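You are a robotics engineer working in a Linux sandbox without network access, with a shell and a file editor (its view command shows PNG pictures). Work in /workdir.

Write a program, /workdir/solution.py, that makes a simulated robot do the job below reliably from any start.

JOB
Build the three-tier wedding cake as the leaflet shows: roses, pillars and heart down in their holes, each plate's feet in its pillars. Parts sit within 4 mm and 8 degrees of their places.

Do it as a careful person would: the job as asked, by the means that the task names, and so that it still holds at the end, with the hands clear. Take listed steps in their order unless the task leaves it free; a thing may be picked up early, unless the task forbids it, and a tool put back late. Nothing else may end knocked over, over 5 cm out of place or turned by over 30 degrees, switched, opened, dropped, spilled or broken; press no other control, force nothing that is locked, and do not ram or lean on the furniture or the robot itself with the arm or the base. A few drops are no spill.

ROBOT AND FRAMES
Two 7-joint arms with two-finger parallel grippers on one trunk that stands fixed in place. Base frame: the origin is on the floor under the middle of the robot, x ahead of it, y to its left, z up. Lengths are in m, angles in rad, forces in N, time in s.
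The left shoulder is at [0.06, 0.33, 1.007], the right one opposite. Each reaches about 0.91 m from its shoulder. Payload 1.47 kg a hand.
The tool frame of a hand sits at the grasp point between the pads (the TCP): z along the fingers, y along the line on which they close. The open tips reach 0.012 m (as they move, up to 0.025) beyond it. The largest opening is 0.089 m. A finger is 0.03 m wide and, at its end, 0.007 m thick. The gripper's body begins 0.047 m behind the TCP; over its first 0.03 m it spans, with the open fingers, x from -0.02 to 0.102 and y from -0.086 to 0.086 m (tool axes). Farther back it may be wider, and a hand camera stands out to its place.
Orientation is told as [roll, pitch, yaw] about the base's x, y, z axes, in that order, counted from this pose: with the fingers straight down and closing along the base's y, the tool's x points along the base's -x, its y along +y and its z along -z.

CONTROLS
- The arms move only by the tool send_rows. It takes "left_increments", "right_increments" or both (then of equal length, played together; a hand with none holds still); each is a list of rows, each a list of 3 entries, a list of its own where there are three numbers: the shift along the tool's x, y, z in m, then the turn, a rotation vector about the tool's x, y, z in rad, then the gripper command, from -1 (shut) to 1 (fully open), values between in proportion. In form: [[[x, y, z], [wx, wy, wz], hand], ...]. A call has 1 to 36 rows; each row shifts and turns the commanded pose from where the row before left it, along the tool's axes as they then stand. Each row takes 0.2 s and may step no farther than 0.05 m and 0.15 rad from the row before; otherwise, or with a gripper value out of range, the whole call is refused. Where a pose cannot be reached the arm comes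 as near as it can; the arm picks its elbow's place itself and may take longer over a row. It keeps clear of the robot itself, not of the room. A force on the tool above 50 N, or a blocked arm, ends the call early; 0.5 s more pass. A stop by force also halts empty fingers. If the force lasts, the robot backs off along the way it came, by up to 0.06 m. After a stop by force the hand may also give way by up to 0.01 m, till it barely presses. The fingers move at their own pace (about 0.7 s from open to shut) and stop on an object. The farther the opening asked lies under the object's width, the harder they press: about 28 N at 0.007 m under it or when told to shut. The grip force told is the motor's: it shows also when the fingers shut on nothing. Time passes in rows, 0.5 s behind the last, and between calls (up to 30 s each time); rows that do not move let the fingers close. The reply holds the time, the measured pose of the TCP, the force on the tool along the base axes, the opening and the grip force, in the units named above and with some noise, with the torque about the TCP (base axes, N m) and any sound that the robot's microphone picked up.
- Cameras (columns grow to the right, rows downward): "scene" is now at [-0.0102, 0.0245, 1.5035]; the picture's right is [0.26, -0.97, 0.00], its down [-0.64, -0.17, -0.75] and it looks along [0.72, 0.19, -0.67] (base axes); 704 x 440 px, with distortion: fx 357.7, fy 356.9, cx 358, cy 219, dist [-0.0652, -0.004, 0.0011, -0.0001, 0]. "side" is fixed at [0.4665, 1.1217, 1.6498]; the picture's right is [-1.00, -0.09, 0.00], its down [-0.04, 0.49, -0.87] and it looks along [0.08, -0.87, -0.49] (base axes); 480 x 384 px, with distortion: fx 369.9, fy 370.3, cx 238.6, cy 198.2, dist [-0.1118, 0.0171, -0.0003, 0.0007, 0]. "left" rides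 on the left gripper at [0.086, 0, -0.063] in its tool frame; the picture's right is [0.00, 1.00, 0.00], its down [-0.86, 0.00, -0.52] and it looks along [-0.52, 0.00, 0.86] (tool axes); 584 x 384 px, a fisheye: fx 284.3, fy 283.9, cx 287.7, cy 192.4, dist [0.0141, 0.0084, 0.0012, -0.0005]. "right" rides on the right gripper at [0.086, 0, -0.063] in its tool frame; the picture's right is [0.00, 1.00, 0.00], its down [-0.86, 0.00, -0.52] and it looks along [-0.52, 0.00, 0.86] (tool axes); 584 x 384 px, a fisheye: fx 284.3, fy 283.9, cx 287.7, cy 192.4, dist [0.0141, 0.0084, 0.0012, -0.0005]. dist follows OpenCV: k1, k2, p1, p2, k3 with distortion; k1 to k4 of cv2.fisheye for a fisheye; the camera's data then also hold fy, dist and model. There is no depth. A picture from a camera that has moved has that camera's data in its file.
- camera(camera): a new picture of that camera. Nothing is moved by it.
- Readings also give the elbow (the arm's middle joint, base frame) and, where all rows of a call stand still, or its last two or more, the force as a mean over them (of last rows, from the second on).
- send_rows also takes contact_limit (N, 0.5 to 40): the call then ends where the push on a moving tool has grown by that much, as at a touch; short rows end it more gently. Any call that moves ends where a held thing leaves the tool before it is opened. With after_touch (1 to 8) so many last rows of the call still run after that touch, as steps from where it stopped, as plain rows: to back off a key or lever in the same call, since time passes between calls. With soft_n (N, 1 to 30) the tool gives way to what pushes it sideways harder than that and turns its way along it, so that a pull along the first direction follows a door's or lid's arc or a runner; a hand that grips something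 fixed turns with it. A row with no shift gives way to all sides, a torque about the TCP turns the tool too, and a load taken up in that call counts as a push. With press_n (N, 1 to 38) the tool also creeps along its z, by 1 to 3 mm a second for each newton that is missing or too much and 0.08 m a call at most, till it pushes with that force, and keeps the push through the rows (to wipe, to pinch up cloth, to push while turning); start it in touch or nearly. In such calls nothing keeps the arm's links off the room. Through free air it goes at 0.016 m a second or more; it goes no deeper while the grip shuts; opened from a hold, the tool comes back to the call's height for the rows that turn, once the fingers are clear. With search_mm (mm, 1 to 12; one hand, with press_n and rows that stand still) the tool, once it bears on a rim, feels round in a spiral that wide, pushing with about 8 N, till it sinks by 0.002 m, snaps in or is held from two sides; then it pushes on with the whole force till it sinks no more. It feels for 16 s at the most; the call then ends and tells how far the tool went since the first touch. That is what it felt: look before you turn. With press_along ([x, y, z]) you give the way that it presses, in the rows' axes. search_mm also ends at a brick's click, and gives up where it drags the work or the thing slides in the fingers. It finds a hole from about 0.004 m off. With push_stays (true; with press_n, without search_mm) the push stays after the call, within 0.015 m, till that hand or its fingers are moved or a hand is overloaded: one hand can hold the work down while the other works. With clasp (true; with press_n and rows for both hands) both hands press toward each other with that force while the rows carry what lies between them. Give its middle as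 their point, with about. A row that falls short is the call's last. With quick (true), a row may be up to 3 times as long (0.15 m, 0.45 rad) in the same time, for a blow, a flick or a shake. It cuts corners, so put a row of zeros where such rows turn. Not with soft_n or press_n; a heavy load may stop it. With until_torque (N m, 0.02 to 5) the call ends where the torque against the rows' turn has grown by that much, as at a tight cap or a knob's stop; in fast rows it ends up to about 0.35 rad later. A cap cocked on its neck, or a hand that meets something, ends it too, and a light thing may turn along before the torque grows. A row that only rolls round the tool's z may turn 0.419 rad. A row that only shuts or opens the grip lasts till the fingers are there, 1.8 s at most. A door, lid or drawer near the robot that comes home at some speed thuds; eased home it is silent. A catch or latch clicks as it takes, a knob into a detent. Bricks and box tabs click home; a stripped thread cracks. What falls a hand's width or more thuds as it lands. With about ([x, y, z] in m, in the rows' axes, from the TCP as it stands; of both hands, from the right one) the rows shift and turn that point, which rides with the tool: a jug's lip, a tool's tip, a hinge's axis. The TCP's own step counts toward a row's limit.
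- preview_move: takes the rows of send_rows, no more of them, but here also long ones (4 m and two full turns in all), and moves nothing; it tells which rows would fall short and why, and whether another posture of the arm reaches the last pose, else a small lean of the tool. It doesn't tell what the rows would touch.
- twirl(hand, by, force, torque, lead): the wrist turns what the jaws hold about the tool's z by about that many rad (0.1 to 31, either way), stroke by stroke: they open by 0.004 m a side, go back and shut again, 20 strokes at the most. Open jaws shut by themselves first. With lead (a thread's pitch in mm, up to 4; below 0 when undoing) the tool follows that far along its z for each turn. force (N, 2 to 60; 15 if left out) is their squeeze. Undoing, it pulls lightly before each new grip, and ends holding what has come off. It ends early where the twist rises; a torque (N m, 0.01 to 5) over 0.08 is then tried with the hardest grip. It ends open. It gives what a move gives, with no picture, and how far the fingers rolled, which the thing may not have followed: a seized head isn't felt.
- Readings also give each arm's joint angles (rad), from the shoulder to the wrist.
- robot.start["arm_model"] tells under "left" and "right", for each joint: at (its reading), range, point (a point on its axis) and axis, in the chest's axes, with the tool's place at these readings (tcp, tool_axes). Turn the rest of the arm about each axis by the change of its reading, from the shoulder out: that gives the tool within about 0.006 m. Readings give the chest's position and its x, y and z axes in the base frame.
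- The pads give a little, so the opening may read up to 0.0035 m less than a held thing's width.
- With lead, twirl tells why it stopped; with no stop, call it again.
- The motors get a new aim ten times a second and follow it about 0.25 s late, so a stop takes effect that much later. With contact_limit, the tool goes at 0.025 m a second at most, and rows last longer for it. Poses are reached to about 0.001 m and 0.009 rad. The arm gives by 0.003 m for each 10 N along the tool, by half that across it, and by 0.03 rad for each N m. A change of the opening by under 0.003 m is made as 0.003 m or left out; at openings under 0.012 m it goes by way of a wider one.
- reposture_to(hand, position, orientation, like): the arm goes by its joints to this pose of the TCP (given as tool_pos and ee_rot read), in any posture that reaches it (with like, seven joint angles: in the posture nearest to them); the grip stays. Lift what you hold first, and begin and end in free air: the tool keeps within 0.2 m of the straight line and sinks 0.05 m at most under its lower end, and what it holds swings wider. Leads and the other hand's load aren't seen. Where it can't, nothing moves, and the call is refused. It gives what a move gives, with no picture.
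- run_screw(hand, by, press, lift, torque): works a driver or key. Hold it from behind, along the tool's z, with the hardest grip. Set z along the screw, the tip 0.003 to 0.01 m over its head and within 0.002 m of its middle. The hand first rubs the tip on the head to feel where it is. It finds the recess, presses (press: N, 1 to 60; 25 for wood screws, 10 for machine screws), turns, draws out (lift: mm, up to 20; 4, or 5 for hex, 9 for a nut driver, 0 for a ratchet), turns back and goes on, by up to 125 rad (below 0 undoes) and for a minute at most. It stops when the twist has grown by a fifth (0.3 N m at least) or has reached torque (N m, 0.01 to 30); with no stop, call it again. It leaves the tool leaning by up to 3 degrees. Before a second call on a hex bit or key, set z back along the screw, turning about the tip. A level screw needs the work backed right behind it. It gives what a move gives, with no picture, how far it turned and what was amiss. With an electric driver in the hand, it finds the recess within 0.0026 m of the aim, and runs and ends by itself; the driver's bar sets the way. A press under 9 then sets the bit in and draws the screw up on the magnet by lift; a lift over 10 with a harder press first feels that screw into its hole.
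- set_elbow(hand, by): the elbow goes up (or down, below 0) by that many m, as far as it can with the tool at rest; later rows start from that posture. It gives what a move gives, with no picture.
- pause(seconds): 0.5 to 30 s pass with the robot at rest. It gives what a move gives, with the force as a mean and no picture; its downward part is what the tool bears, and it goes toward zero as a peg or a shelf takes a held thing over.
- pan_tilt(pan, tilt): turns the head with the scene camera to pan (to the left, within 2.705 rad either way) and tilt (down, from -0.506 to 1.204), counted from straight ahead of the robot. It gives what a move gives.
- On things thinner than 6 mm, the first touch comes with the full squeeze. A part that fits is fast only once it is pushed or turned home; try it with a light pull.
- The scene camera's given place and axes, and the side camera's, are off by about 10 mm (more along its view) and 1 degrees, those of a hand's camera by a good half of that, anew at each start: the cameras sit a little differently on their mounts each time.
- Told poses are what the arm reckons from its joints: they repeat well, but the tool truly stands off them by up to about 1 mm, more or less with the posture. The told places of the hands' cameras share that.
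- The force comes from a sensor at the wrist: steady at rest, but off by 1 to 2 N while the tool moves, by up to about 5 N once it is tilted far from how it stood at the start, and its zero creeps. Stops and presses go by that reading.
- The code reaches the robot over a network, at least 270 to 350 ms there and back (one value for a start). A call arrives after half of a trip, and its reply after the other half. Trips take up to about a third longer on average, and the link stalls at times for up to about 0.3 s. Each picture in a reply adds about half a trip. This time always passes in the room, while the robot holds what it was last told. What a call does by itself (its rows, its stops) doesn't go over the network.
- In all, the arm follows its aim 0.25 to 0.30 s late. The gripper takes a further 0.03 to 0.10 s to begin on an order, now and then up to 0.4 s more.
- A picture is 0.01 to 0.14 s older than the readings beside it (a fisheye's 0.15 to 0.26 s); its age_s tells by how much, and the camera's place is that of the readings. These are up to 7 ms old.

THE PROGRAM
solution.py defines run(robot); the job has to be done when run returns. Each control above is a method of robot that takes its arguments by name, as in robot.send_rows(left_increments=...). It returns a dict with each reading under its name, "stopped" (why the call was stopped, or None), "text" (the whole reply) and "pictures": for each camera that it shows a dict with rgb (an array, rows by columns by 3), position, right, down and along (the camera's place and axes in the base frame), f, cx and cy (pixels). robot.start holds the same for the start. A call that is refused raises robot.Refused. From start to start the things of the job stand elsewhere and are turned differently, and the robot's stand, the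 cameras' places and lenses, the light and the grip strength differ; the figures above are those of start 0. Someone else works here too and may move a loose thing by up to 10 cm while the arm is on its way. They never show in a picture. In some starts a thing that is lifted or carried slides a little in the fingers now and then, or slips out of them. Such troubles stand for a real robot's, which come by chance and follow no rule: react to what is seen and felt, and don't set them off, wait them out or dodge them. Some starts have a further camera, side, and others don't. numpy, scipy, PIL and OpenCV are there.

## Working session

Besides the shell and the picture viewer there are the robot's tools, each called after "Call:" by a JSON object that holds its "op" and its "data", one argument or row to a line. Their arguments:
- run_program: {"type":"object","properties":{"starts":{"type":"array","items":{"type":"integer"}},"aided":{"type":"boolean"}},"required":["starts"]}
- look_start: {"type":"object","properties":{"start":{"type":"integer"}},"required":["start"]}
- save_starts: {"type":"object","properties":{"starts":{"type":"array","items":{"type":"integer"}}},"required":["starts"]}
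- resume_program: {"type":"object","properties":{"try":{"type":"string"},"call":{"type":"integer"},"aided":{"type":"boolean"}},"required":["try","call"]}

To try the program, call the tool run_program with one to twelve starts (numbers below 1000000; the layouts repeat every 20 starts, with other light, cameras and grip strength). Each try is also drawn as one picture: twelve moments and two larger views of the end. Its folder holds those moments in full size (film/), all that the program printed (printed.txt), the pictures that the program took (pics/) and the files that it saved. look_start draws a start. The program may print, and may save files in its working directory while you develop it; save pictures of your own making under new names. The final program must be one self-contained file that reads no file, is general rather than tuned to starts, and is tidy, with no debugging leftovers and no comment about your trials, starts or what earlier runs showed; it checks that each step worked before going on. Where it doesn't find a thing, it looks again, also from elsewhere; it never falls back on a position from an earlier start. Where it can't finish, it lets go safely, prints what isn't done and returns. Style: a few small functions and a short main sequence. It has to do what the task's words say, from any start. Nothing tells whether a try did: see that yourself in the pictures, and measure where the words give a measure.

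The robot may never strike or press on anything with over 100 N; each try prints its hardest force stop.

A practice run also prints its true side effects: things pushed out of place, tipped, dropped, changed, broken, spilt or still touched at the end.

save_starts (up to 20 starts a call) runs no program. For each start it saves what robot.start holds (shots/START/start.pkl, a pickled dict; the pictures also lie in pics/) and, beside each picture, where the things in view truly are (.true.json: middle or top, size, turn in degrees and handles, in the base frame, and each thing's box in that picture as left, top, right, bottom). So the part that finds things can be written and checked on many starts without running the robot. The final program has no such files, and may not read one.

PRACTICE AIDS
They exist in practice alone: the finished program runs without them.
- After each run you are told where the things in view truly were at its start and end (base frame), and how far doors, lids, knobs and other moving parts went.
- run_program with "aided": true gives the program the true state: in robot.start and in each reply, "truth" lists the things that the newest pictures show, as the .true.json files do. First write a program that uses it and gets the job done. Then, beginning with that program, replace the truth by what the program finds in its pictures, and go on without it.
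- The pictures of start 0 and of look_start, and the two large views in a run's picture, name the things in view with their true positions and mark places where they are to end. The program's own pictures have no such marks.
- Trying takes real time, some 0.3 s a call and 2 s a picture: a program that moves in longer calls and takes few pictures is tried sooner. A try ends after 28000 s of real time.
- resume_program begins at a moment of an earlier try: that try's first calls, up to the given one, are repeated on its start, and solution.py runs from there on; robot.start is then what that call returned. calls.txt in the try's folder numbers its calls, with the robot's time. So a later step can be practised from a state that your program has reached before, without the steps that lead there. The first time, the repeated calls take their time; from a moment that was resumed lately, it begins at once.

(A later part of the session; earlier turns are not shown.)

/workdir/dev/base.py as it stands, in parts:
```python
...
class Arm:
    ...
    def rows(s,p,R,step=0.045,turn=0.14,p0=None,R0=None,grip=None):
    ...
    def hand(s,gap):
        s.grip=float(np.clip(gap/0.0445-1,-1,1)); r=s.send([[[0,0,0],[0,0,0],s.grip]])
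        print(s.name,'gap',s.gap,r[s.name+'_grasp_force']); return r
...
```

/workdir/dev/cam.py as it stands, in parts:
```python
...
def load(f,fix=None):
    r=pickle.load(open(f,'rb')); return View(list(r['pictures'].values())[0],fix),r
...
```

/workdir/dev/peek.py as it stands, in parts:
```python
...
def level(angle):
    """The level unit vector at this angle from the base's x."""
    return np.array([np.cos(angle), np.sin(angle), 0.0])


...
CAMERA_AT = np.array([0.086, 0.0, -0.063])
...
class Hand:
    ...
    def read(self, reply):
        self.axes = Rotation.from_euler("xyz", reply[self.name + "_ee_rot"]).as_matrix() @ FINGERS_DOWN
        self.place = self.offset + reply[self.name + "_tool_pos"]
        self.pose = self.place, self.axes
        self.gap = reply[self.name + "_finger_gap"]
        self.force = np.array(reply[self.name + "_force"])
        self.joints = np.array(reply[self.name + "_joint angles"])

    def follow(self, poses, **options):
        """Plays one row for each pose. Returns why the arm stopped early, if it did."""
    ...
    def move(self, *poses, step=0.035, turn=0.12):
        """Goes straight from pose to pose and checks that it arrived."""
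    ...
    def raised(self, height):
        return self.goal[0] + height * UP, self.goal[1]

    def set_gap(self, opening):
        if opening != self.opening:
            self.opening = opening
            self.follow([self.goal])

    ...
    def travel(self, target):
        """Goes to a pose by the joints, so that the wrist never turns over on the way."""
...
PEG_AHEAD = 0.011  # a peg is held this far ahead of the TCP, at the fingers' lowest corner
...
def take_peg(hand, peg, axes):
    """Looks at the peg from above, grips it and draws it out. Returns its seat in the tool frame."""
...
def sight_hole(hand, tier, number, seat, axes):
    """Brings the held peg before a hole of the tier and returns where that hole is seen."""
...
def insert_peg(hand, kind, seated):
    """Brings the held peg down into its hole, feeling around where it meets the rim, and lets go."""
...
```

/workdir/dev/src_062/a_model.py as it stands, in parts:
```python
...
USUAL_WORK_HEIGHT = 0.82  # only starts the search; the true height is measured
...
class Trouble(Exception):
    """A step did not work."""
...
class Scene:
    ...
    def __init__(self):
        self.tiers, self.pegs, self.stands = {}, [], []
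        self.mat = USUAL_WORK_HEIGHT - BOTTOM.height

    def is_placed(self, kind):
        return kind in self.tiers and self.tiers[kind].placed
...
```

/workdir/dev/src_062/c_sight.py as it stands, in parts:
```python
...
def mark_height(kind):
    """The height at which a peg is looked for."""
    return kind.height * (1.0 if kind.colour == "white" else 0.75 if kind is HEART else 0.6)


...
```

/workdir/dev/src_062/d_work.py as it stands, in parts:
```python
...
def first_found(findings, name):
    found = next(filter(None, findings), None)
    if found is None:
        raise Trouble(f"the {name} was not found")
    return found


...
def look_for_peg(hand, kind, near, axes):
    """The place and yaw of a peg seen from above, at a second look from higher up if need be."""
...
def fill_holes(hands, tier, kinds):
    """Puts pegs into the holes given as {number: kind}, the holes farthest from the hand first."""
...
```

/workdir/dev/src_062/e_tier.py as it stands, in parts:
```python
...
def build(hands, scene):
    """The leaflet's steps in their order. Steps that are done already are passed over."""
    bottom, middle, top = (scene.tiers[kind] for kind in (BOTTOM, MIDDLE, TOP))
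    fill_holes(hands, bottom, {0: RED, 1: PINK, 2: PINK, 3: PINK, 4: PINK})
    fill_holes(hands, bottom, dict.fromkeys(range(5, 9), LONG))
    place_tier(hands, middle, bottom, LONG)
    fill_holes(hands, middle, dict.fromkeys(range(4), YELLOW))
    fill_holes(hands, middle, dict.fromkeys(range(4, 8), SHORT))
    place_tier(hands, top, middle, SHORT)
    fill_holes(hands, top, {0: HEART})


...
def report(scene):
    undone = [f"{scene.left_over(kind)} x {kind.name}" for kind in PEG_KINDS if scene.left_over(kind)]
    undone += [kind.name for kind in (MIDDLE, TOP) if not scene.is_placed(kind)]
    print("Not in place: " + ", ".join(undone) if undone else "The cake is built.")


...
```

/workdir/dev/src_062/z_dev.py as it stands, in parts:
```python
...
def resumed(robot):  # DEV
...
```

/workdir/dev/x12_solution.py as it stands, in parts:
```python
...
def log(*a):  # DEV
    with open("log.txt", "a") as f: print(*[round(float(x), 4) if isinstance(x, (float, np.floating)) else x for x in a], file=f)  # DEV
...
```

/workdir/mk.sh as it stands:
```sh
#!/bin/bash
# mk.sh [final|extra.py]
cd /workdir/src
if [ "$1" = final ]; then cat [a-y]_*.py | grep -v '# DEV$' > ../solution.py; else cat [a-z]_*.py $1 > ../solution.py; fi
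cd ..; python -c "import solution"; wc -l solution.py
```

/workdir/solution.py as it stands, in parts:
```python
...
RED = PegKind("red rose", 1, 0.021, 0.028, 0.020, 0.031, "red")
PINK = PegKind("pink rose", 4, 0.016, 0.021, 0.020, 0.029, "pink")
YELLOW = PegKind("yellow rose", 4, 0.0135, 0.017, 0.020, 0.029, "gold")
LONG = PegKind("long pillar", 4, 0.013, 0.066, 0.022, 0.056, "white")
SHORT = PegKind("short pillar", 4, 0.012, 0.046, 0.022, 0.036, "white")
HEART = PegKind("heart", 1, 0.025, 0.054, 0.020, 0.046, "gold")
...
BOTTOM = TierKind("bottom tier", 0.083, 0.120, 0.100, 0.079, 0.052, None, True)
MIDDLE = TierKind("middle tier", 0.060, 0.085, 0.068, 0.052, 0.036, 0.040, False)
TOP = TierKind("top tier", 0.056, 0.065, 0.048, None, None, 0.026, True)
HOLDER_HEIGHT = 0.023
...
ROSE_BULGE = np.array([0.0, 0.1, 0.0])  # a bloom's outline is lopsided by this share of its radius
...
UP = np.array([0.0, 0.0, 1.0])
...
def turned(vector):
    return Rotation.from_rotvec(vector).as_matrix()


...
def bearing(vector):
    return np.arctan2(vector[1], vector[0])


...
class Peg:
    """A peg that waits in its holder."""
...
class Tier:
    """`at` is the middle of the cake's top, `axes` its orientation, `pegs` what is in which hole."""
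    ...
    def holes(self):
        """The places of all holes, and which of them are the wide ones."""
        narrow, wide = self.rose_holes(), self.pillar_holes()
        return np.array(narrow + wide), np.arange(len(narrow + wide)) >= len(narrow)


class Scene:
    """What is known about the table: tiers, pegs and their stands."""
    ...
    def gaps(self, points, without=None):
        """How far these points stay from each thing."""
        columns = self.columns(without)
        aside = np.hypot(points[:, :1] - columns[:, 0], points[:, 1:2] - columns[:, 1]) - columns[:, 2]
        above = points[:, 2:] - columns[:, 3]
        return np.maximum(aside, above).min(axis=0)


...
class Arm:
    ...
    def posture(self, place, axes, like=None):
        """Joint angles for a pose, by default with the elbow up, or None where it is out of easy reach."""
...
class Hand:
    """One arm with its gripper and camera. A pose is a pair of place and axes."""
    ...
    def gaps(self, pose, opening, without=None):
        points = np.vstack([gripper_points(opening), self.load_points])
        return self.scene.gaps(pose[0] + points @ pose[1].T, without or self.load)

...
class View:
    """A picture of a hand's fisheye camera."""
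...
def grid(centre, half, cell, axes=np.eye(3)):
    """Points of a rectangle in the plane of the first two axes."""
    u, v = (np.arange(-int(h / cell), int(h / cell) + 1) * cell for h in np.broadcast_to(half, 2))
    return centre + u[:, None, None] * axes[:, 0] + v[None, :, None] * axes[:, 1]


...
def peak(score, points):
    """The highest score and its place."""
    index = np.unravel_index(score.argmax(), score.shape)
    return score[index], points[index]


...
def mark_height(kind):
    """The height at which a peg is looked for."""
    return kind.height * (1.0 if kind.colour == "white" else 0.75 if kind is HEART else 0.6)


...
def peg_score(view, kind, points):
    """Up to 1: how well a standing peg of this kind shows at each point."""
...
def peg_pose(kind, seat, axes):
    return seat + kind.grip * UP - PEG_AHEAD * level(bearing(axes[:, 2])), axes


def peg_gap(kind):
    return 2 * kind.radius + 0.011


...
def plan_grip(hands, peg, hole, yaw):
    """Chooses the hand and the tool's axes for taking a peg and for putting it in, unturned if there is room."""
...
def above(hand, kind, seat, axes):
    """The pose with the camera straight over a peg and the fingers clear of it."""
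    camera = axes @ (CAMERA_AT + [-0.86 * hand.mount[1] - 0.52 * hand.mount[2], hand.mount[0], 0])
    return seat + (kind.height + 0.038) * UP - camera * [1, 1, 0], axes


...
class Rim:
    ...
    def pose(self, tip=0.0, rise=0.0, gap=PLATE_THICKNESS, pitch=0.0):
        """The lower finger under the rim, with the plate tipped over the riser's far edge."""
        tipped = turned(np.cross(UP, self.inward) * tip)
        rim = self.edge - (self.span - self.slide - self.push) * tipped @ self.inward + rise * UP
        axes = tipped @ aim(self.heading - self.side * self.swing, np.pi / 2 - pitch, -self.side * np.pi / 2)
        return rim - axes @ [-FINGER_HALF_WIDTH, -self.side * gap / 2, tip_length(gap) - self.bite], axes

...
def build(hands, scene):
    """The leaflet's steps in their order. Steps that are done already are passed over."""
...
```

```bash
cd /workdir && sed -n 112,282p src/d_work.py
```

```text
# ---------------------------------------------------------------- pegs

PEG_AHEAD = 0.011  # a peg is held this far ahead of the TCP, at the fingers' lowest corner


def peg_pose(kind, seat, axes):
    return seat + kind.grip * UP - PEG_AHEAD * level(bearing(axes[:, 2])), axes


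def peg_gap(kind):
    return 2 * kind.radius + 0.011


def nearer_first(hands, place):
    return sorted(hands, key=lambda hand: norm(place - hand.arm.shoulder))


def grip_options(hand, peg, seat, tilt, headings):
    """Cost and heading of each way to hold a peg at a seat that leaves room for the open fingers."""
    for heading in headings:
        room = hand.gaps(peg_pose(peg.kind, seat, aim(heading, tilt)), peg_gap(peg.kind), peg).min()
        if room > 0.001:
            yield 100 * max(0.0, 0.008 - room) + (heading - hand.heading_to(seat)) ** 2, heading


def plan_grip(hands, peg, hole, yaw):
    """Chooses the hand and the tool's axes for taking a peg and for putting it in, unturned if there is room."""
    picks, puts = ([peg.yaw], [yaw]) if peg.kind is HEART else [radians(np.arange(-60, 61, 3))] * 2
    for hand, tilt in product(nearer_first(hands, peg.at), radians((57, 52, 62, 47))):
        pairs = product(grip_options(hand, peg, peg.at, tilt, picks), grip_options(hand, peg, hole, tilt, puts))
        for _, pick, put in sorted((a + b + 10 * abs(put - pick), pick, put) for (a, pick), (b, put) in pairs)[:12]:
            poses = peg_pose(peg.kind, peg.at, aim(pick, tilt)), peg_pose(peg.kind, hole, aim(put, tilt))
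            if all(hand.arm.posture(*pose) is not None for pose in poses):
                log("plan", hand.name, np.degrees([tilt, pick, put]), [round(float(hand.gaps(p, peg_gap(peg.kind), peg).min()) * 1e3, 1) for p in poses])  # DEV
                return hand, aim(pick, tilt), aim(put, tilt)
    raise Trouble(f"no hand can bring the {peg.kind.name} to its hole")


def above(hand, kind, seat, axes):
    """The pose with the camera straight over a peg and the fingers clear of it."""
    camera = axes @ (CAMERA_AT + [-0.86 * hand.mount[1] - 0.52 * hand.mount[2], hand.mount[0], 0])
    return seat + (kind.height + 0.038) * UP - camera * [1, 1, 0], axes


def look_for_peg(hand, kind, near, axes):
    """The place and yaw of a peg seen from above, at a second look from higher up if need be."""
    place, _ = above(hand, kind, near, axes)
    for rise in (0.0, 0.025):
        if norm(place + rise * UP - hand.goal[0]) > 0.002:
            hand.move((np.r_[hand.goal[0][:2], place[2] + rise], axes), (place + rise * UP, axes), step=0.012)
        found = centre_peg(hand.look(), kind, near)
        if found:
            return found
    raise Trouble(f"the {kind.name} does not stand where it should")


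def holds(hand, kind):
    return abs(hand.gap - 2 * kind.radius) < 0.006


def take_peg(hand, peg, axes):
    """Looks at the peg from above, grips it and draws it out. Returns its seat in the tool frame."""
    kind = peg.kind
    hand.travel(above(hand, kind, peg.at, axes))
    hand.set_gap(peg_gap(kind))
    peg.at, peg.yaw = look_for_peg(hand, kind, peg.at, axes)
    axes = axes if kind is not HEART else turned((peg.yaw - bearing(axes[:, 2])) * UP) @ axes
    place, _ = peg_pose(kind, peg.at, axes)
    hand.move((np.r_[place[:2], hand.goal[0][2] - 0.005], axes), (place, axes), step=0.012)
    hand.set_gap(0.0)
    if not holds(hand, kind):
        raise Trouble(f"the {kind.name} was not gripped")
    hand.look()  # DEV
    seat = hand.axes.T @ (peg.at - hand.place) * [1, 0, 1]
    hand.load = peg
    hand.load_points = seat + box_points((-0.008, 0.008), (-0.008, 0.008), (-kind.pin, 0.0)) @ axes
    hand.move(hand.raised(kind.pin + 0.012), step=0.01)
    return seat


def sight_hole(hand, tier, number, seat, axes):
    """Brings the held peg before a hole of the tier and returns where that hole is seen."""
    seated = tier.holes()[0][number] - axes @ seat
    start = seated - 0.075 * level(bearing(axes[:, 2]))
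    rise = next(rise for rise in np.arange(hand.load.kind.pin + 0.012, 0.5, 0.005) if all(
        hand.gaps((place + rise * UP, axes), hand.gap).min() > 0.01 for place in np.linspace(start, seated, 6)))
    hand.travel((start + rise * UP, axes))
    view = hand.look()
    findings = ([s for s in sight_holes(view, tier, within) if s[1] not in tier.pegs] for within in (0.006, 0.014))
    sightings = first_found(findings, f"hole in the {tier.kind.name}")
    seen = fit_tier(tier, sightings, np.array([0.005, 0.005, 0.0005, 1e-4, 1e-4, 0.01]))
    log("refresh", len(sightings), (seen.at - tier.at) * 1e3, np.degrees(seen.yaw), misfit(seen, sightings).round(1))  # DEV
    return seen.holes()[0][number]


def probe_offsets():
    """Places to try around a hole, nearest first."""
    rings = ((0.0, 1), (0.003, 6), (0.0057, 12), (0.0084, 18))
    return [radius * level(2 * np.pi * (i / count - 0.25)) for radius, count in rings for i in range(count)]


def push_peg(hand, kind, seated):
    """Lowers the held peg, yielding to the hole's chamfer. Returns how far it stays short of its seat."""
    (place, axes), free, short = seated, hand.force, kind.pin
    for limit in (2.5, 4.0, 5.0, 5.0, 5.0):
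        hand.follow(between(hand.goal, (place - 0.001 * UP, axes), 0.0015, 1), contact_limit=limit)
        gain, short = short - (hand.place[2] - place[2]), hand.place[2] - place[2]
        log("probe", kind.name, (place - seated[0]) * 1e3, "short", short * 1e3, hand.force - free)  # DEV
        if short < 0.005 or gain < (0.002 if limit < 3 else 0.0005):
            break
        push = (hand.force - free) * [1, 1, 0]
        give = 0.0006 * push / max(1.0, norm(push) / 1.5)
        place = place + give
        hand.follow([(hand.goal[0] + give, axes)])
    return short


def insert_peg(hand, kind, seated):
    """Brings the held peg down into its hole, feeling around where it meets the rim, and lets go."""
    place, axes = seated
    for offset in probe_offsets():
        over = place + offset + (kind.pin + 0.005) * UP
        height = max(over[2], hand.goal[0][2] - 0.001)
        hand.move((np.r_[hand.goal[0][:2], height], axes), (np.r_[over[:2], height], axes), (over, axes), step=0.02)
        log("try", offset * 1e3)  # DEV
        short = push_peg(hand, kind, (place + offset, axes))
        if not holds(hand, kind):
            raise Trouble(f"the {kind.name} slipped out of the fingers")
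        if short < kind.pin / 2:
            hand.release(peg_gap(kind))
            return
    raise Trouble(f"the {kind.name} did not go into its hole")


def place_peg(hands, peg, tier, number):
    """Moves a peg into the tier's hole of this number, or else back into its holder."""
    kind = peg.kind
    log("=== peg", kind.name, peg.at, "->", tier.holes()[0][number])  # DEV
    hand, pick, put = plan_grip(hands, peg, tier.holes()[0][number], tier.yaw)
    hands[hand is hands[0]].rest()
    seat = take_peg(hand, peg, pick)
    try:
        hole = sight_hole(hand, tier, number, seat, put)
        insert_peg(hand, kind, (hole - put @ seat, put))
    except Trouble:
        if holds(hand, kind):
            hand.travel((peg.at - pick @ seat + (kind.pin + 0.012) * UP, pick))
            insert_peg(hand, kind, (peg.at - pick @ seat, pick))
        raise
    hand.scene.pegs.remove(peg)
    if norm(look_for_peg(hand, kind, hole, put)[0] - hole) > 0.006:
        raise Trouble(f"the {kind.name} does not stand in its hole")
    tier.pegs[number] = kind


def fill_holes(hands, tier, kinds):
    """Puts pegs into the holes given as {number: kind}, the holes farthest from the hand first."""
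    def spare(kind):
        pegs = [peg for peg in hands[0].scene.pegs if peg.kind is kind]
        return first_found(sorted(pegs, key=lambda peg: norm(peg.at - tier.at)), kind.name)

    def distance(number):
        return norm(tier.holes()[0][number] - nearer_first(hands, spare(kinds[number]).at)[0].arm.shoulder)

    for number in sorted(kinds.keys() - tier.pegs.keys(), key=distance, reverse=True):
        place_peg(hands, spare(kinds[number]), tier, number)
    checkpoint(hands, kinds[max(kinds)].name)  # DEV
```

```bash
cd /workdir && ./mk.sh && cat > dev/plansim.py <<'E'
import sys,glob,json,pickle,types,numpy as np
sys.path.insert(0,'/workdir')
import solution as S
from solution import *
from multiprocessing import Pool
S.log=lambda *a:0
np.set_printoptions(precision=1,suppress=True,linewidth=220)
def make(lay,rng,noise):
    T=json.load(open(glob.glob('/workdir/shots/%d/pics/*scene*.true.json'%lay)[0]))['things']
    start=pickle.load(open('/workdir/shots/%d/start.pkl'%lay,'rb')); sc=Scene(); sc.mat=0.7382
    g=lambda n:[np.array(t['centre']) for t in T if n in t['name']]
    b=g('bottom')[0]; yaw=radians([t['yaw'] for t in T][0]+90); R=turned(yaw*UP)
    sc.tiers[BOTTOM]=Tier(BOTTOM,[*b[:2],0.8212],yaw)
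    sc.tiers[MIDDLE]=Tier(MIDDLE,[*g('middle')[0][:2],sc.mat+.025+.06],yaw)
    sc.tiers[TOP]=Tier(TOP,np.r_[(b+R@[0.06,-0.26,0])[:2],sc.mat+.025+.056],yaw)
    seat=sc.mat+HOLDER_HEIGHT; off=R@[-0.065,0,0]; red=b+R@[-0.15,-0.164,0]
    row=lambda dx:[red+R@[dx,-0.06*i,0] for i in range(1,5)]
    for k,ps in ((RED,[red]),(PINK,row(0)),(YELLOW,row(.07)),(LONG,g('long')),(SHORT,[p+off for p in g('long')]),(HEART,[red+R@[.07,0,0]])):
        sc.pegs+=[Peg(k,[*p[:2],seat]) for p in ps]
    for p in sc.pegs: p.true=p.at.copy(); p.at[:2]+=rng.normal(0,noise*(0.0007 if p.kind.colour=='white' else 0.0012),2)
    sc.pegs[0].at[1]-=0.004*noise; sc.pegs[1].at[1]+=0.0035*noise
    sc.pegs[-1].yaw=yaw
    sc.stands=[(*t.at[:2],t.kind.riser,sc.mat+.025) for t in sc.tiers.values() if not t.placed]+[(*p.at[:2],.038,seat) for p in sc.pegs]
    rb=types.SimpleNamespace(start=start); return [Hand(rb,n,sc) for n in('left','right')],sc
def elbow(hand,pose):
    j=hand.arm.posture(*pose)
    if j is None: j=hand.arm.posture(*pose,like=[-hand.side*bearing(pose[0]-hand.arm.shoulder),0.6,0,2.0,0,-0.3,0])
    return 0 if j is None else j[3]
def job(a):
    lay,seed,noise=a; hands,sc=make(lay,np.random.default_rng(seed*20+lay),noise); rows=[]
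    def place(hands,peg,tier,number):
        hole=tier.holes()[0][number]
        try:
            h,pick,put=S.plan_grip(hands,peg,hole,tier.yaw)
            gp=lambda s,a:h.gaps(peg_pose(peg.kind,s,a),peg_gap(peg.kind),peg).min()*1e3
            est=gp(peg.at,pick); was=[p.at for p in sc.pegs]
            for p in sc.pegs: p.at=p.true
            true=gp(peg.at,pick)
            for p,w in zip(sc.pegs,was): p.at=w
            r=[np.degrees(bearing(pick[:,2])),np.degrees(bearing(put[:,2])),np.degrees(np.arccos(-pick[2,2])),est,true,gp(hole,put),100*elbow(h,peg_pose(peg.kind,hole,put)),100*elbow(h,S.above(h,peg.kind,hole,put))]
        except Trouble: r=[np.nan]*8
        rows.append((peg.kind.name,r)); sc.pegs.remove(peg); tier.pegs[number]=peg.kind
    def ptier(hands,tier,below,pillar):
        tier.at=below.at+(pillar.height+tier.kind.height)*UP; tier.placed=tier.handled=True
    S.place_peg,S.place_tier,S.checkpoint=place,ptier,lambda *a:0
    S.build(hands,sc); return rows
if __name__=='__main__':
    noise=float(sys.argv[1]); n=int(sys.argv[2])
    R=Pool(2).map(job,[(l,s,noise) for l in range(20) for s in range(n)]); A=np.array([[r for _,r in rows] for rows in R])
    print('name  fails turned | pick min/med/max | tilts | room est min, true min, put min | elbow put min, above min')
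    for i,(nm,_) in enumerate(R[0]):
        a=A[:,i]; ok=a[~np.isnan(a[:,0])]
        print('%-13s'%nm,len(a)-len(ok),(abs(ok[:,0]-ok[:,1])>4).sum(),'|',np.percentile(ok[:,0],[0,50,100]),'|',np.unique(ok[:,2].round()),'|',ok[:,3:6].min(0),'|',ok[:,6:].min(0).round())
E
time python3 dev/plansim.py 1.3 3
```

```text
1370 solution.py
name  fails turned | pick min/med/max | tilts | room est min, true min, put min | elbow put min, above min
pink rose     2 1 | [15. 36. 57.] | [57.] | [1.  0.4 4. ] | [76.  0.]
pink rose     0 0 | [ 3.  9. 12.] | [57.] | [2.6 1.5 4. ] | [103.  89.]
red rose      0 0 | [21. 24. 24.] | [57.] | [6.7 6.7 6.7] | [143. 135.]
pink rose     0 0 | [-3.  9. 12.] | [57.] | [3.5 1.6 4. ] | [159. 152.]
pink rose     0 0 | [12. 12. 15.] | [57.] | [4. 4. 4.] | [178. 172.]
long pillar   0 0 | [-6.  0.  3.] | [57.] | [7.5 5.3 9.7] | [127. 116.]
long pillar   0 0 | [-6.  0.  3.] | [57.] | [7.7 5.3 9.7] | [145. 137.]
long pillar   0 0 | [-3.  0.  6.] | [57.] | [ 7.6  5.5 11. ] | [165. 158.]
long pillar   0 0 | [-9. -6. -6.] | [57.] | [12.6 14.5 13.3] | [186. 179.]
yellow rose   0 0 | [18. 27. 30.] | [57.] | [1.1 1.1 3.7] | [112.  93.]
yellow rose   0 0 | [18. 18. 21.] | [57.] | [3.7 3.7 3.7] | [128. 113.]
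yellow rose   0 0 | [12. 12. 15.] | [57.] | [3.7 3.7 3.7] | [157. 146.]
yellow rose   0 0 | [12. 12. 15.] | [57.] | [3.7 3.7 3.7] | [168. 158.]
short pillar  0 0 | [6. 9. 9.] | [57.] | [ 9.1 10.4  5. ] | [129. 113.]
short pillar  0 0 | [-9. -3.  0.] | [57.] | [6.5 4.1 1.1] | [152. 138.]
short pillar  0 0 | [-9. -3.  0.] | [57.] | [6.4 4.7 3. ] | [164. 152.]
short pillar  0 0 | [0. 0. 3.] | [57.] | [10.4 10.4  3. ] | [175. 163.]
heart         0 0 | [-2.  0.  2.] | [57.] | [22.4 22.4 22.4] | [115.  86.]
real	1m19.477s
user	2m27.253s
sys	0m1.656s
```

```bash
cd /workdir && mkdir -p dev/src_070 && cp src/[a-e]_*.py src/z_dev.py dev/src_070/ && python3 - <<'E'
p='src/d_work.py'; s=open(p).read()
s=s.replace("return first_found(sorted(pegs, key=lambda peg: norm(peg.at - tier.at)), kind.name)","return first_found(sorted(pegs, key=lambda peg: -norm(peg.at - tier.at)), kind.name)")
open(p,'w').write(s)
E
./mk.sh && time python3 dev/plansim.py 1.3 3
```

```text
1370 solution.py
name  fails turned | pick min/med/max | tilts | room est min, true min, put min | elbow put min, above min
pink rose     0 0 | [ 9. 12. 15.] | [57.] | [4. 4. 4.] | [76.  0.]
pink rose     0 0 | [15. 18. 18.] | [57.] | [4. 4. 4.] | [113. 100.]
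red rose      0 0 | [-21.  51.  57.] | [57.] | [1.2 2.7 4.3] | [112. 105.]
pink rose     0 0 | [15. 15. 18.] | [57.] | [4. 4. 4.] | [160. 153.]
pink rose     0 0 | [21. 21. 24.] | [57.] | [4. 4. 4.] | [180. 174.]
long pillar   0 0 | [-9. -9. -6.] | [57.] | [8.3 9.3 9.7] | [132. 122.]
long pillar   0 0 | [-9. -9. -9.] | [57.] | [8.7 9.6 9.7] | [150. 142.]
long pillar   0 0 | [-18. -15. -15.] | [57.] | [10.9 13.4 10.4] | [172. 165.]
long pillar   0 0 | [-18. -15. -15.] | [57.] | [10.8 13.4 16.7] | [187. 180.]
yellow rose   0 0 | [ 9. 12. 12.] | [57.] | [3.7 3.7 3.7] | [108.  87.]
yellow rose   0 0 | [15. 15. 18.] | [57.] | [3.7 3.7 3.7] | [127. 112.]
yellow rose   0 0 | [15. 15. 18.] | [57.] | [3.7 3.7 3.7] | [157. 146.]
yellow rose   0 0 | [21. 27. 30.] | [57.] | [1.1 1.7 3.7] | [171. 161.]
short pillar  0 0 | [-3.  3.  6.] | [57.] | [7.  5.5 1.1] | [133. 117.]
short pillar  0 0 | [-12.  -9.  -9.] | [57.] | [10.3 10.4  5.7] | [155. 141.]
short pillar  0 0 | [-36. -15. -15.] | [57.] | [10.4 10.4  5.7] | [170. 158.]
short pillar  0 0 | [0. 0. 3.] | [57.] | [10.4 10.4  3. ] | [175. 163.]
heart         0 0 | [-2.  0.  2.] | [57.] | [22.4 22.4 22.4] | [115.  86.]
real	1m16.408s
user	2m21.064s
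sys	0m1.460s
```

```bash
cd /workdir && cp dev/src_070/d_work.py src/ && ./mk.sh && cat > dev/bias.py <<'E'
import sys,glob,pickle,types,re,numpy as np
sys.path.insert(0,'/workdir')
import solution as S
from solution import *
S.log=lambda *a:0
np.set_printoptions(precision=1,suppress=True,linewidth=220)
def load(f,ref):
    d=pickle.load(open(f,'rb')); r=pickle.load(open(ref,'rb'))
    h=types.SimpleNamespace(pose=d['pose'],mount=r['mount'],offset=r['offset'],white=r['white'],name=d['name'])
    return View(d['picture'],h)
for run in sys.argv[1:]:
    d='/workdir/runs/'+run+'/'; L=open(d+'log.txt').read()
    vs=[load(d+'v%03d.pkl'%i,d+'v019.pkl') for i in (10,11,12)]
    print(run)
    for m in list(re.finditer(r'=== peg (red rose|pink rose) \[([^]]*)\].*?blob \1 \S+ \[([^]]*)\]',L,re.S))[:3]:
        kind=RED if 'red' in m.group(1) else PINK
        est=np.array(m.group(2).split(),float); true=est+np.array(m.group(3).split(),float)/1e3-kind.radius*ROSE_BULGE
        out=[]
        for v in vs:
            pts=grid(true+mark_height(kind)*UP,0.06,0.0015); sc=peg_score(v,kind,pts)*(norm(pts[...,:2]-true[:2],axis=-1)<0.02)
            val,p=peak(sc,pts); out.append('%.2f %s'%(val,(p-true)[:2]*1e3))
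        print('  ',kind.name,'est-true',(est-true)[:2]*1e3,out)
E
python3 dev/bias.py 071_start186240 061_start8101 061_start700212 060_start6125
```

```text
1370 solution.py
071_start186240
   pink rose est-true [1.3 4.7] ['0.94 [1.5 3. ]', '0.92 [1.5 4.5]', '0.66 [ 3.  -1.5]']
   pink rose est-true [1.3 2.1] ['0.97 [1.5 4.5]', '0.81 [0.  4.5]', '0.81 [1.5 0. ]']
   red rose est-true [ 1.3 -3. ] ['0.95 [1.5 4.5]', '0.91 [1.5 4.5]', '0.27 [3.  7.5]']
061_start8101
   pink rose est-true [2.4 1.4] ['0.97 [0.  4.5]', '0.90 [0.  4.5]', '0.83 [1.5 0. ]']
   pink rose est-true [1.6 1.4] ['0.96 [0.  4.5]', '0.55 [0. 6.]', '0.87 [ 3.  -1.5]']
   red rose est-true [ 3.3 -2.7] ['0.93 [0. 6.]', '0.88 [0.  4.5]', '0.03 [-10.5  13.5]']
061_start700212
   pink rose est-true [ 1.4 -4. ] ['0.99 [1.5 4.5]', '0.90 [0. 6.]', '0.82 [3. 0.]']
   pink rose est-true [1.4 0.9] ['0.97 [1.5 4.5]', '0.84 [0. 3.]', '0.82 [ 3.  -1.5]']
   red rose est-true [-0.5  5. ] ['0.93 [-1.5  6. ]', '0.89 [-1.5  6. ]', '0.46 [0. 6.]']
060_start6125
   pink rose est-true [1.5 1.8] ['0.98 [1.5 4.5]', '0.83 [1.5 3. ]', '0.83 [1.5 1.5]']
   pink rose est-true [1.5 1.5] ['0.95 [0.  4.5]', '0.85 [1.5 1.5]', '0.84 [ 3.  -1.5]']
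   red rose est-true [-0.2  6.7] ['0.94 [0. 6.]', '0.87 [0. 6.]', '0.40 [1.5 9. ]']
```

```bash
cd /workdir && cat > dev/bias2.py <<'E'
import sys,glob,pickle,types,re,numpy as np
sys.path.insert(0,'/workdir')
import solution as S
from solution import *
from multiprocessing import Pool
S.log=lambda *a:0
np.set_printoptions(precision=1,suppress=True,linewidth=220)
def load(f,ref):
    d=pickle.load(open(f,'rb')); r=pickle.load(open(ref,'rb'))
    h=types.SimpleNamespace(pose=d['pose'],mount=r['mount'],offset=r['offset'],white=r['white'],name=d['name'])
    return View(d['picture'],h)
def job(d):
    L=open(d+'log.txt').read()
    left=int(re.findall(r'picture (\d+) left',L)[12])
    vs=[load(d+'v%03d.pkl'%i,d+'v019.pkl') for i in (10,11,12)]+[load(d+'v%03d.pkl'%i,d+'v%03d.pkl'%left) for i in (1,2,3)]
    rows=[]
    for m in re.finditer(r'=== peg (red rose|pink rose|yellow rose) \[([^]]*)\].*?blob \1 \S+ \[([^]]*)\]',L,re.S):
        kind={'r':RED,'p':PINK,'y':YELLOW}[m.group(1)[0]]
        est=np.array(m.group(2).split(),float); true=est+np.array(m.group(3).split(),float)/1e3-kind.radius*ROSE_BULGE
        r=[]
        for f in (0.6,0.7,0.75,0.8,0.9):
            pts=grid(true+f*kind.height*UP+[0.0004,0.0007,0],0.06,0.0015); sc=np.sort([peg_score(v,kind,pts) for v in vs],axis=0)[-2]*(norm(pts[...,:2]-true[:2],axis=-1)<0.02)
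            val,p=peak(sc,pts); r.append([val,*((p-true)[:2]*1e3)])
        rows.append((kind.name,r))
    return rows
R=sum(Pool(2).map(job,[f[:-7] for f in glob.glob('/workdir/runs/0[67][01]_*/log.txt')]),[])
for n in('red rose','pink rose','yellow rose'):
    A=np.array([r for k,r in R if k==n]); print(n,len(A))
    for i,f in enumerate((0.6,0.7,0.75,0.8,0.9)): print('  ',f,'min score %.2f'%A[:,i,0].min(),'mean',A[:,i,1:].mean(0),'sd',A[:,i,1:].std(0),'max',abs(A[:,i,1:]).max(0))
E
python3 dev/bias2.py
```

```text
red rose 10
   0.6 min score 0.87 mean [0.8 0.6] sd [1.  3.7] max [1.9 6.7]
   0.7 min score 0.87 mean [0.5 1.6] sd [0.8 1.4] max [1.9 3.7]
   0.75 min score 0.87 mean [0.1 2.5] sd [0.9 1.1] max [1.9 3.7]
   0.8 min score 0.85 mean [0.2 2.8] sd [1.  0.7] max [1.9 3.7]
   0.9 min score 0.84 mean [-0.2  3.9] sd [1. 3.] max [1.9 6.7]
pink rose 40
   0.6 min score 0.86 mean [1.2 0.3] sd [0.7 2.3] max [1.9 5.2]
   0.7 min score 0.86 mean [0.7 1.4] sd [0.9 1.1] max [1.9 3.7]
   0.75 min score 0.86 mean [0.4 2.1] sd [1.  1.1] max [1.9 3.7]
   0.8 min score 0.84 mean [0.1 2.5] sd [1.  1.2] max [2.6 3.7]
   0.9 min score 0.83 mean [-0.   2.8] sd [0.9 1.4] max [1.9 6.7]
yellow rose 40
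   0.6 min score 0.88 mean [1.3 1.3] sd [0.8 1. ] max [1.9 3.7]
   0.7 min score 0.88 mean [0.6 1.5] sd [0.8 0.8] max [1.9 3.7]
   0.75 min score 0.88 mean [0.4 1.3] sd [0.6 1. ] max [1.9 3.7]
   0.8 min score 0.87 mean [0.1 1.3] sd [0.8 1. ] max [2.6 3.7]
   0.9 min score 0.86 mean [-0.6  0.9] sd [0.9 1.3] max [2.6 3.7]
```

```bash
cd /workdir && python3 - <<'E'
def sub(p,a,b):
    s=open(p).read(); assert s.count(a)==1,(p,a,s.count(a)); open(p,'w').write(s.replace(a,b))
sub('src/c_sight.py','''kind.height * (1.0 if kind.colour == "white" else 0.75 if kind is HEART else 0.6)''','''kind.height * (1.0 if kind.colour == "white" else 0.75)''')
sub('src/a_model.py','''        self.mat = USUAL_WORK_HEIGHT - BOTTOM.height
''','''        self.mat = USUAL_WORK_HEIGHT - BOTTOM.height
        self.unconfirmed = None  # hand, kind, hole and tool axes of a peg that is let go but not yet seen in place
''')
sub('src/d_work.py','''    """The pose with the camera straight over a peg and the fingers clear of it."""
    camera = axes @ (CAMERA_AT + [-0.86 * hand.mount[1] - 0.52 * hand.mount[2], hand.mount[0], 0])
    return seat + (kind.height + 0.038) * UP - camera * [1, 1, 0], axes
''','''    """The pose with the fingers clear of a peg and the camera straight over it, or short of it at the end of reach."""
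    camera = axes @ (CAMERA_AT + [-0.86 * hand.mount[1] - 0.52 * hand.mount[2], hand.mount[0], 0])
    place = seat + (kind.height + 0.038) * UP - camera * [1, 1, 0]
    if hand.arm.posture(place, axes) is None:
        place[:2] = peg_pose(kind, seat, axes)[0][:2]
    return place, axes


def hover_over(hand, kind, seat, axes):
    hand.travel(above(hand, kind, seat, axes))
    hand.set_gap(peg_gap(kind))
''')
sub('src/d_work.py','''    hand.travel(above(hand, kind, peg.at, axes))
    hand.set_gap(peg_gap(kind))
    peg.at, peg.yaw''','''    hover_over(hand, kind, peg.at, axes)
    peg.at, peg.yaw''')
sub('src/d_work.py','''def place_peg(hands, peg, tier, number):''','''def confirm_peg(hand, kind, hole, axes):
    """Looks whether a peg that was let go stands in its hole."""
    hand.scene.unconfirmed = hand, kind, hole, axes
    if norm(look_for_peg(hand, kind, hole, axes)[0] - hole) > 0.006:
        raise Trouble(f"the {kind.name} does not stand in its hole")
    hand.scene.unconfirmed = None


def place_peg(hands, peg, tier, number):''')
sub('src/d_work.py','''    if norm(look_for_peg(hand, kind, hole, put)[0] - hole) > 0.006:
        raise Trouble(f"the {kind.name} does not stand in its hole")
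    tier.pegs[number] = kind
''','''    tier.pegs[number] = kind
    confirm_peg(hand, kind, hole, put)
''')
sub('src/e_tier.py','''    fill_holes(hands, bottom, {0: RED,''','''    if scene.unconfirmed:
        hover_over(*scene.unconfirmed)
        confirm_peg(*scene.unconfirmed)
    fill_holes(hands, bottom, {0: RED,''')
sub('src/e_tier.py','''    print("Not in place: "''','''    undone += [f"the {scene.unconfirmed[1].name} that was let go last"] if scene.unconfirmed else []
    print("Not in place: "''')
sub('dev/plansim.py',"sc.pegs[0].at[1]-=0.004*noise; sc.pegs[1].at[1]+=0.0035*noise","""for p in sc.pegs[:9]: p.at[1]+=0.002""")
sub('dev/plansim.py',"""    g=lambda n:[np.array(t['centre']) for t in T if n in t['name']]
    b=g('bottom')[0]; yaw=radians([t['yaw'] for t in T][0]+90); R=turned(yaw*UP)""","""    W=float(sys.argv[3]); dyaw=radians(rng.uniform(-4,4))*W; sh=np.r_[rng.uniform(-.02,.02,2)*W,0]; c0=np.array(T[0]['centre'])
    g=lambda n:[c0+sh+turned(dyaw*UP)@(np.array(t['centre'])-c0) for t in T if n in t['name']]
    b=g('bottom')[0]; yaw=radians([t['yaw'] for t in T][0]+90)+dyaw; R=turned(yaw*UP)""")
E
./mk.sh && python3 dev/plansim.py 1.2 3 0 | head -6; python3 dev/plansim.py 1.2 4 1
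```

```text
1389 solution.py
name  fails turned | pick min/med/max | tilts | room est min, true min, put min | elbow put min, above min
pink rose     0 0 | [ 6. 12. 21.] | [57.] | [1.5 1.5 4. ] | [76. 76.]
pink rose     0 0 | [ 3.  9. 12.] | [57.] | [3.7 1.5 4. ] | [100.  85.]
red rose      0 0 | [21. 24. 24.] | [57.] | [6.7 6.7 6.7] | [143. 135.]
pink rose     0 0 | [ 0.  9. 12.] | [57.] | [3.4 1.5 4. ] | [160. 153.]
pink rose     0 0 | [12. 12. 15.] | [57.] | [4. 4. 4.] | [178. 172.]
name  fails turned | pick min/med/max | tilts | room est min, true min, put min | elbow put min, above min
pink rose     0 1 | [-6. 12. 21.] | [57. 62.] | [1.1 0.3 4. ] | [76. 75.]
pink rose     0 0 | [ 0.  9. 15.] | [57.] | [3.7 1.5 4. ] | [82. 79.]
red rose      0 0 | [21. 24. 27.] | [57.] | [6.7 6.7 6.7] | [131. 121.]
pink rose     0 0 | [ 0.  9. 15.] | [57.] | [3.3 1.5 4. ] | [149. 141.]
pink rose     0 0 | [12. 12. 15.] | [57.] | [4. 4. 4.] | [169. 163.]
long pillar   0 0 | [-6.  0.  6.] | [57.] | [7.3 5.8 9.7] | [112. 100.]
long pillar   0 0 | [-6.  0.  6.] | [57.] | [7.5 5.  9.7] | [138. 129.]
long pillar   0 0 | [-12.   0.   6.] | [57.] | [ 7.4  3.5 11. ] | [156. 149.]
long pillar   0 0 | [-9. -6. -3.] | [57.] | [13.  14.5 11.7] | [178. 171.]
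yellow rose   0 0 | [18. 30. 54.] | [57.] | [1.  1.1 3.7] | [81. 77.]
yellow rose   0 0 | [18. 18. 21.] | [57.] | [3.7 3.7 3.7] | [114.  96.]
yellow rose   0 0 | [ 9. 12. 15.] | [57.] | [3.7 3.7 3.7] | [145. 133.]
yellow rose   0 0 | [12. 12. 15.] | [57.] | [3.7 3.7 3.7] | [159. 148.]
short pillar  0 0 | [ 3.  9. 12.] | [57.] | [ 8.9 10.4  4.7] | [113.  93.]
short pillar  0 0 | [-12.  -3.   3.] | [57.] | [6.4 3.7 1.5] | [142. 127.]
short pillar  0 0 | [-9. -3.  0.] | [57.] | [6.2 4.9 2.6] | [156. 143.]
short pillar  0 0 | [-6.  0.  6.] | [57.] | [10.4 10.4  2.7] | [166. 154.]
heart         0 0 | [-6.   0.5  4.6] | [57.] | [22.4 22.4 22.4] | [101.  75.]
```

```bash
cd /workdir && ls runs/063_start208846 | grep -v pkl; cat src/x16.py | head -30; echo ...; cat src/x17.py | head -20; grep -n -i "yaw\|spin" runs/063_start208846/log.txt runs/063_start208846/printed.txt 2>/dev/null | head -12 | cut -c1-220
```

```text
calls.txt
film
film.png
log.txt
pics
printed.txt
solution.py


def run(robot):
    scene = Scene()
    hands = [Hand(robot, name, scene) for name in ("left", "right")]
    hand = hands[1]
    hand.set_gap(0.0); hand.unfold()
    look = Hand.look
    def twice(self):
        view = look(self); self.robot.pause(seconds=1.0); look(self); return view
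    Hand.look = twice
    calibrate(hand, overview(hand, 0))
...
_run = run
def run(robot):
    camera, last = robot.camera, {}
    def spy(**kw):
        r = camera(**kw)
        for t in r.get("truth", []):
            if "pillar" in t["name"] or "heart" in t["name"] or "top" in t["name"]:
                key = (t["name"], tuple(np.round(t["centre"], 2)), t["yaw"], t.get("tilt"))
                if key not in last:
                    last[key] = 1; log("TRUE", t["name"], t["centre"], "yaw", t["yaw"], "tilt", t.get("tilt"))
        return r
    robot.camera = spy
    _run(robot)
    robot.camera(camera="scene")
runs/063_start208846/log.txt:8:TRUE long pillar [0.681, 0.205, 0.783] yaw -89.0 tilt 0
runs/063_start208846/log.txt:9:TRUE long pillar [0.68, 0.267, 0.783] yaw -89.0 tilt 0
runs/063_start208846/log.txt:10:TRUE long pillar [0.68, 0.329, 0.783] yaw -89.0 tilt 0
runs/063_start208846/log.txt:11:TRUE long pillar [0.679, 0.391, 0.783] yaw -89.0 tilt 0
runs/063_start208846/log.txt:12:TRUE short pillar [0.616, 0.204, 0.773] yaw -89.0 tilt 0
runs/063_start208846/log.txt:234:TRUE long pillar [0.74, -0.006, 0.907] yaw -89.0 tilt 1
runs/063_start208846/log.txt:243:TRUE long pillar [0.814, -0.006, 0.843] yaw -89.0 tilt 0
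runs/063_start208846/log.txt:254:TRUE long pillar [0.68, 0.266, 0.783] yaw -90.0 tilt 1
runs/063_start208846/log.txt:260:TRUE long pillar [0.74, 0.064, 0.907] yaw -89.0 tilt 1
runs/063_start208846/log.txt:269:TRUE long pillar [0.814, 0.068, 0.843] yaw -89.0 tilt 0
runs/063_start208846/log.txt:286:TRUE long pillar [0.667, -0.007, 0.878] yaw -90.0 tilt 0
runs/063_start208846/log.txt:295:TRUE long pillar [0.741, -0.006, 0.843] yaw -83.0 tilt 0
```

```bash
cd /workdir && for d in runs/063_start208846 runs/063_start384753; do echo "## $d"; awk '/=== peg/{p=($0~/pillar/)} /=== tier/{p=0} p' $d/log.txt | grep -v "picture\|reposture\|refresh\|^plan\|^try" | python3 -c "
import sys,re
blocks=sys.stdin.read().split('=== peg')[1:]
for b in blocks:
    L=b.splitlines(); k=L[0].split('[')[0].strip()
    ys=[re.search(r'\[(.*)\] yaw (\S+) tilt (\S+)',l).groups() for l in L if l.startswith('TRUE '+k) and float(l.split(',')[2].split(']')[0])>0.82]
    pr=[re.sub(r'\s+',' ',l.split('pillar')[1]) for l in L if l.startswith('probe')]
    gaps=[re.search(r'gap (\S+)',l).group(1) for l in L if ' rows ' in l]
    so=[re.sub(r'\s+',' ',l[7:]) for l in L if l.startswith('socket ')]
    print(k,[(y[1],y[2]) for y in ys],pr,sorted(set(gaps)),so[-1:])
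"; done
```

```text
## runs/063_start208846
long pillar [('-89.0', '1'), ('-89.0', '0')] [' [0. 0. 0.] short -0.1559 [0.7 0.5 0.5]'] ['0.0', '0.0244', '0.0367', '0.0372', '0.0428'] ['0.7694 [-0.8 -0.4 0. ]']
long pillar [('-89.0', '1'), ('-89.0', '0')] [' [0. 0. 0.] short 0.1201 [ 0.1 -0.6 0.5]'] ['0.0244', '0.0372'] ['0.7623 [-0.6 -0.2 0. ]']
long pillar [('-90.0', '0'), ('-83.0', '0')] [' [0. 0. 0.] short 0.1199 [0.1 0.2 1.9]'] ['0.0244', '0.0372'] ['0.8536 [-0.4 0.4 -0. ]']
long pillar [('-89.0', '0'), ('-89.0', '0')] [' [0. 0. 0.] short 0.2381 [-0.3 -0.5 0.4]'] ['0.0239', '0.0367', '0.0372'] ['0.7734 [-1.2 0.4 0. ]']
short pillar [('-90.0', '0'), ('-90.0', '0')] [' [0. 0. 0.] short -1.0745 [0.1 0.2 0. ]'] ['0.0141', '0.0225', '0.0349', '0.0353', '0.038'] ['0.6581 [0.2 0.2 0. ]']
short pillar [] [' [0. 0. 0.] short -0.6045 [-0.1 -0.7 1.3]'] ['0.0225', '0.0353'] ['0.7028 [0. 0. 0.]']
short pillar [] [' [0. 0. 0.] short -0.8497 [-0.1 0. 1.5]'] ['0.0225', '0.0353'] ['0.7589 [ 0. -0.2 0. ]']
short pillar [] [' [0. 0. 0.] short -0.001 [0.2 0.1 0.5]'] ['0.0212', '0.0225', '0.0353'] ['0.7587 [-0.2 0.2 0. ]']
## runs/063_start384753
long pillar [('-89.0', '1'), ('-89.0', '0')] [' [0. 0. 0.] short 0.3498 [-0.1 0.2 1.2]'] ['0.0', '0.0244', '0.0368', '0.0372', '0.0428'] ['0.7493 [0.4 0. 0. ]']
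long pillar [('-89.0', '0'), ('-89.0', '0')] [' [0. 0. 0.] short 0.1341 [-0.1 -0.2 -0.2]'] ['0.0244', '0.0372'] ['0.693 [0.2 0. 0. ]']
long pillar [('-89.0', '1'), ('-89.0', '0')] [' [0. 0. 0.] short -0.0265 [-0.1 -0.4 0.4]'] ['0.0244', '0.0372'] ['0.7864 [0. 0.6 0. ]']
long pillar [('-88.0', '1'), ('-89.0', '0')] [' [0. 0. 0.] short -0.0792 [-0.2 0.1 0.5]'] ['0.024', '0.0368', '0.0372'] ['0.8502 [-0.2 0.4 0. ]']
short pillar [('-89.0', '0'), ('-90.0', '0')] [' [0. 0. 0.] short -0.5862 [ 0.1 0.5 -0.1]'] ['0.014', '0.0224', '0.0348', '0.0352', '0.038'] ['0.7583 [0. 0.2 0. ]']
short pillar [] [' [0. 0. 0.] short -0.3846 [ 0.3 0.2 -0.3]'] ['0.0224', '0.0352'] ['0.7889 [0.6 0.2 0. ]']
short pillar [] [' [0. 0. 0.] short -0.74 [ 0.3 -0.2 1.2]'] ['0.0224', '0.0352'] ['0.77 [-0.2 0.2 0. ]']
short pillar [] [' [0. 0. 0.] short -0.0846 [ 0.1 -0.1 0.1]'] ['0.0224', '0.0352'] ['0.7275 [0. 0.2 0. ]']
```

```bash
cd /workdir && grep CHECKPOINT runs/071_start186240/log.txt; ls runs/071_start186240/*.pkl | grep state; t=$(grep "CHECKPOINT yellow" runs/071_start186240/log.txt | awk '{print $NF}'); awk -v t=$t '$2>t-3 && $2<t+3' runs/071_start186240/calls.txt
cat > src/x20.tpl <<'E'
VARIANTS = ["plain"]
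ROUNDS = 4
def run(robot):
    hands = resumed(robot); scene = hands[0].scene; hand = hands[0]; tier = scene.tiers[MIDDLE]
    state = dict(variant=None, where=None)
    def yaw():
        at = hand.place + PEG_AHEAD * level(bearing(hand.axes[:, 2]))
        ts = [t for t in robot.camera(camera="left")["truth"] if "short pillar" in t["name"] and norm(np.array(t["centre"][:2]) - at[:2]) < 0.03]
        return (ts[0]["yaw"], ts[0].get("tilt")) if ts else None
    plain = Hand.release
    def spy(self, opening):
        a, force = yaw(), self.force
        if state["variant"] == "lift":
            self.follow([self.raised(0.001)])
        if state["variant"] == "small":
            self.set_gap(opening - 0.009)
        plain(self, opening); b = yaw()
        self.move(self.raised(0.03), step=0.012); c = yaw()
        log("SPIN", state["variant"], state["where"], state["first"], a, b, c, force - state["free"])
    Hand.release = spy
    look = Hand.look
    pegs = sorted([p for p in scene.pegs if p.kind is SHORT], key=lambda p: norm(p.at - tier.at))
    homes = [p.at.copy() for p in pegs]; count = 0
    for r in range(ROUNDS):
        for peg, home, number in zip(pegs, homes, (7, 4, 6, 5)):
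            for where in ("cake", "holder"):
                state["variant"], state["where"] = VARIANTS[(r + number) % len(VARIANTS)], where
                goal = tier.holes()[0][number] if where == "cake" else home
                _, pick, put = plan_grip(hands, peg, goal, 0.0)
                seat = take_peg(hand, peg, pick); state["first"], state["free"] = yaw(), hand.force
                if where == "cake":
                    home[:] = peg.at; goal = sight_hole(hand, tier, number, seat, put)
                else:
                    hand.travel((goal - put @ seat + (SHORT.pin + 0.012) * UP, put))
                insert_peg(hand, SHORT, (goal - put @ seat, put)); peg.at = goal.copy()
E
python3 - <<'E'
import base64
b=base64.b64encode(open('/workdir/runs/071_start186240/state_yellow_rose.pkl','rb').read())
open('/workdir/src/x20.py','w').write('RESUME = %r\n'%b+open('/workdir/src/x20.tpl').read())
E
./mk.sh x20.py
```

```text
CHECKPOINT pink rose 245.3
CHECKPOINT long pillar 374.2
CHECKPOINT middle tier 439.8
CHECKPOINT yellow rose 569.1
CHECKPOINT short pillar 698.5
CHECKPOINT top tier 749.4
CHECKPOINT heart 786.4
runs/071_start186240/state_heart.pkl
runs/071_start186240/state_long_pillar.pkl
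runs/071_start186240/state_middle_tier.pkl
runs/071_start186240/state_pink_rose.pkl
runs/071_start186240/state_short_pillar.pkl
runs/071_start186240/state_top_tier.pkl
runs/071_start186240/state_yellow_rose.pkl
325 567.3 s send_rows
326 569.1 s send_rows
327 569.4 s camera
328 571.2 s send_rows
1425 solution.py
```

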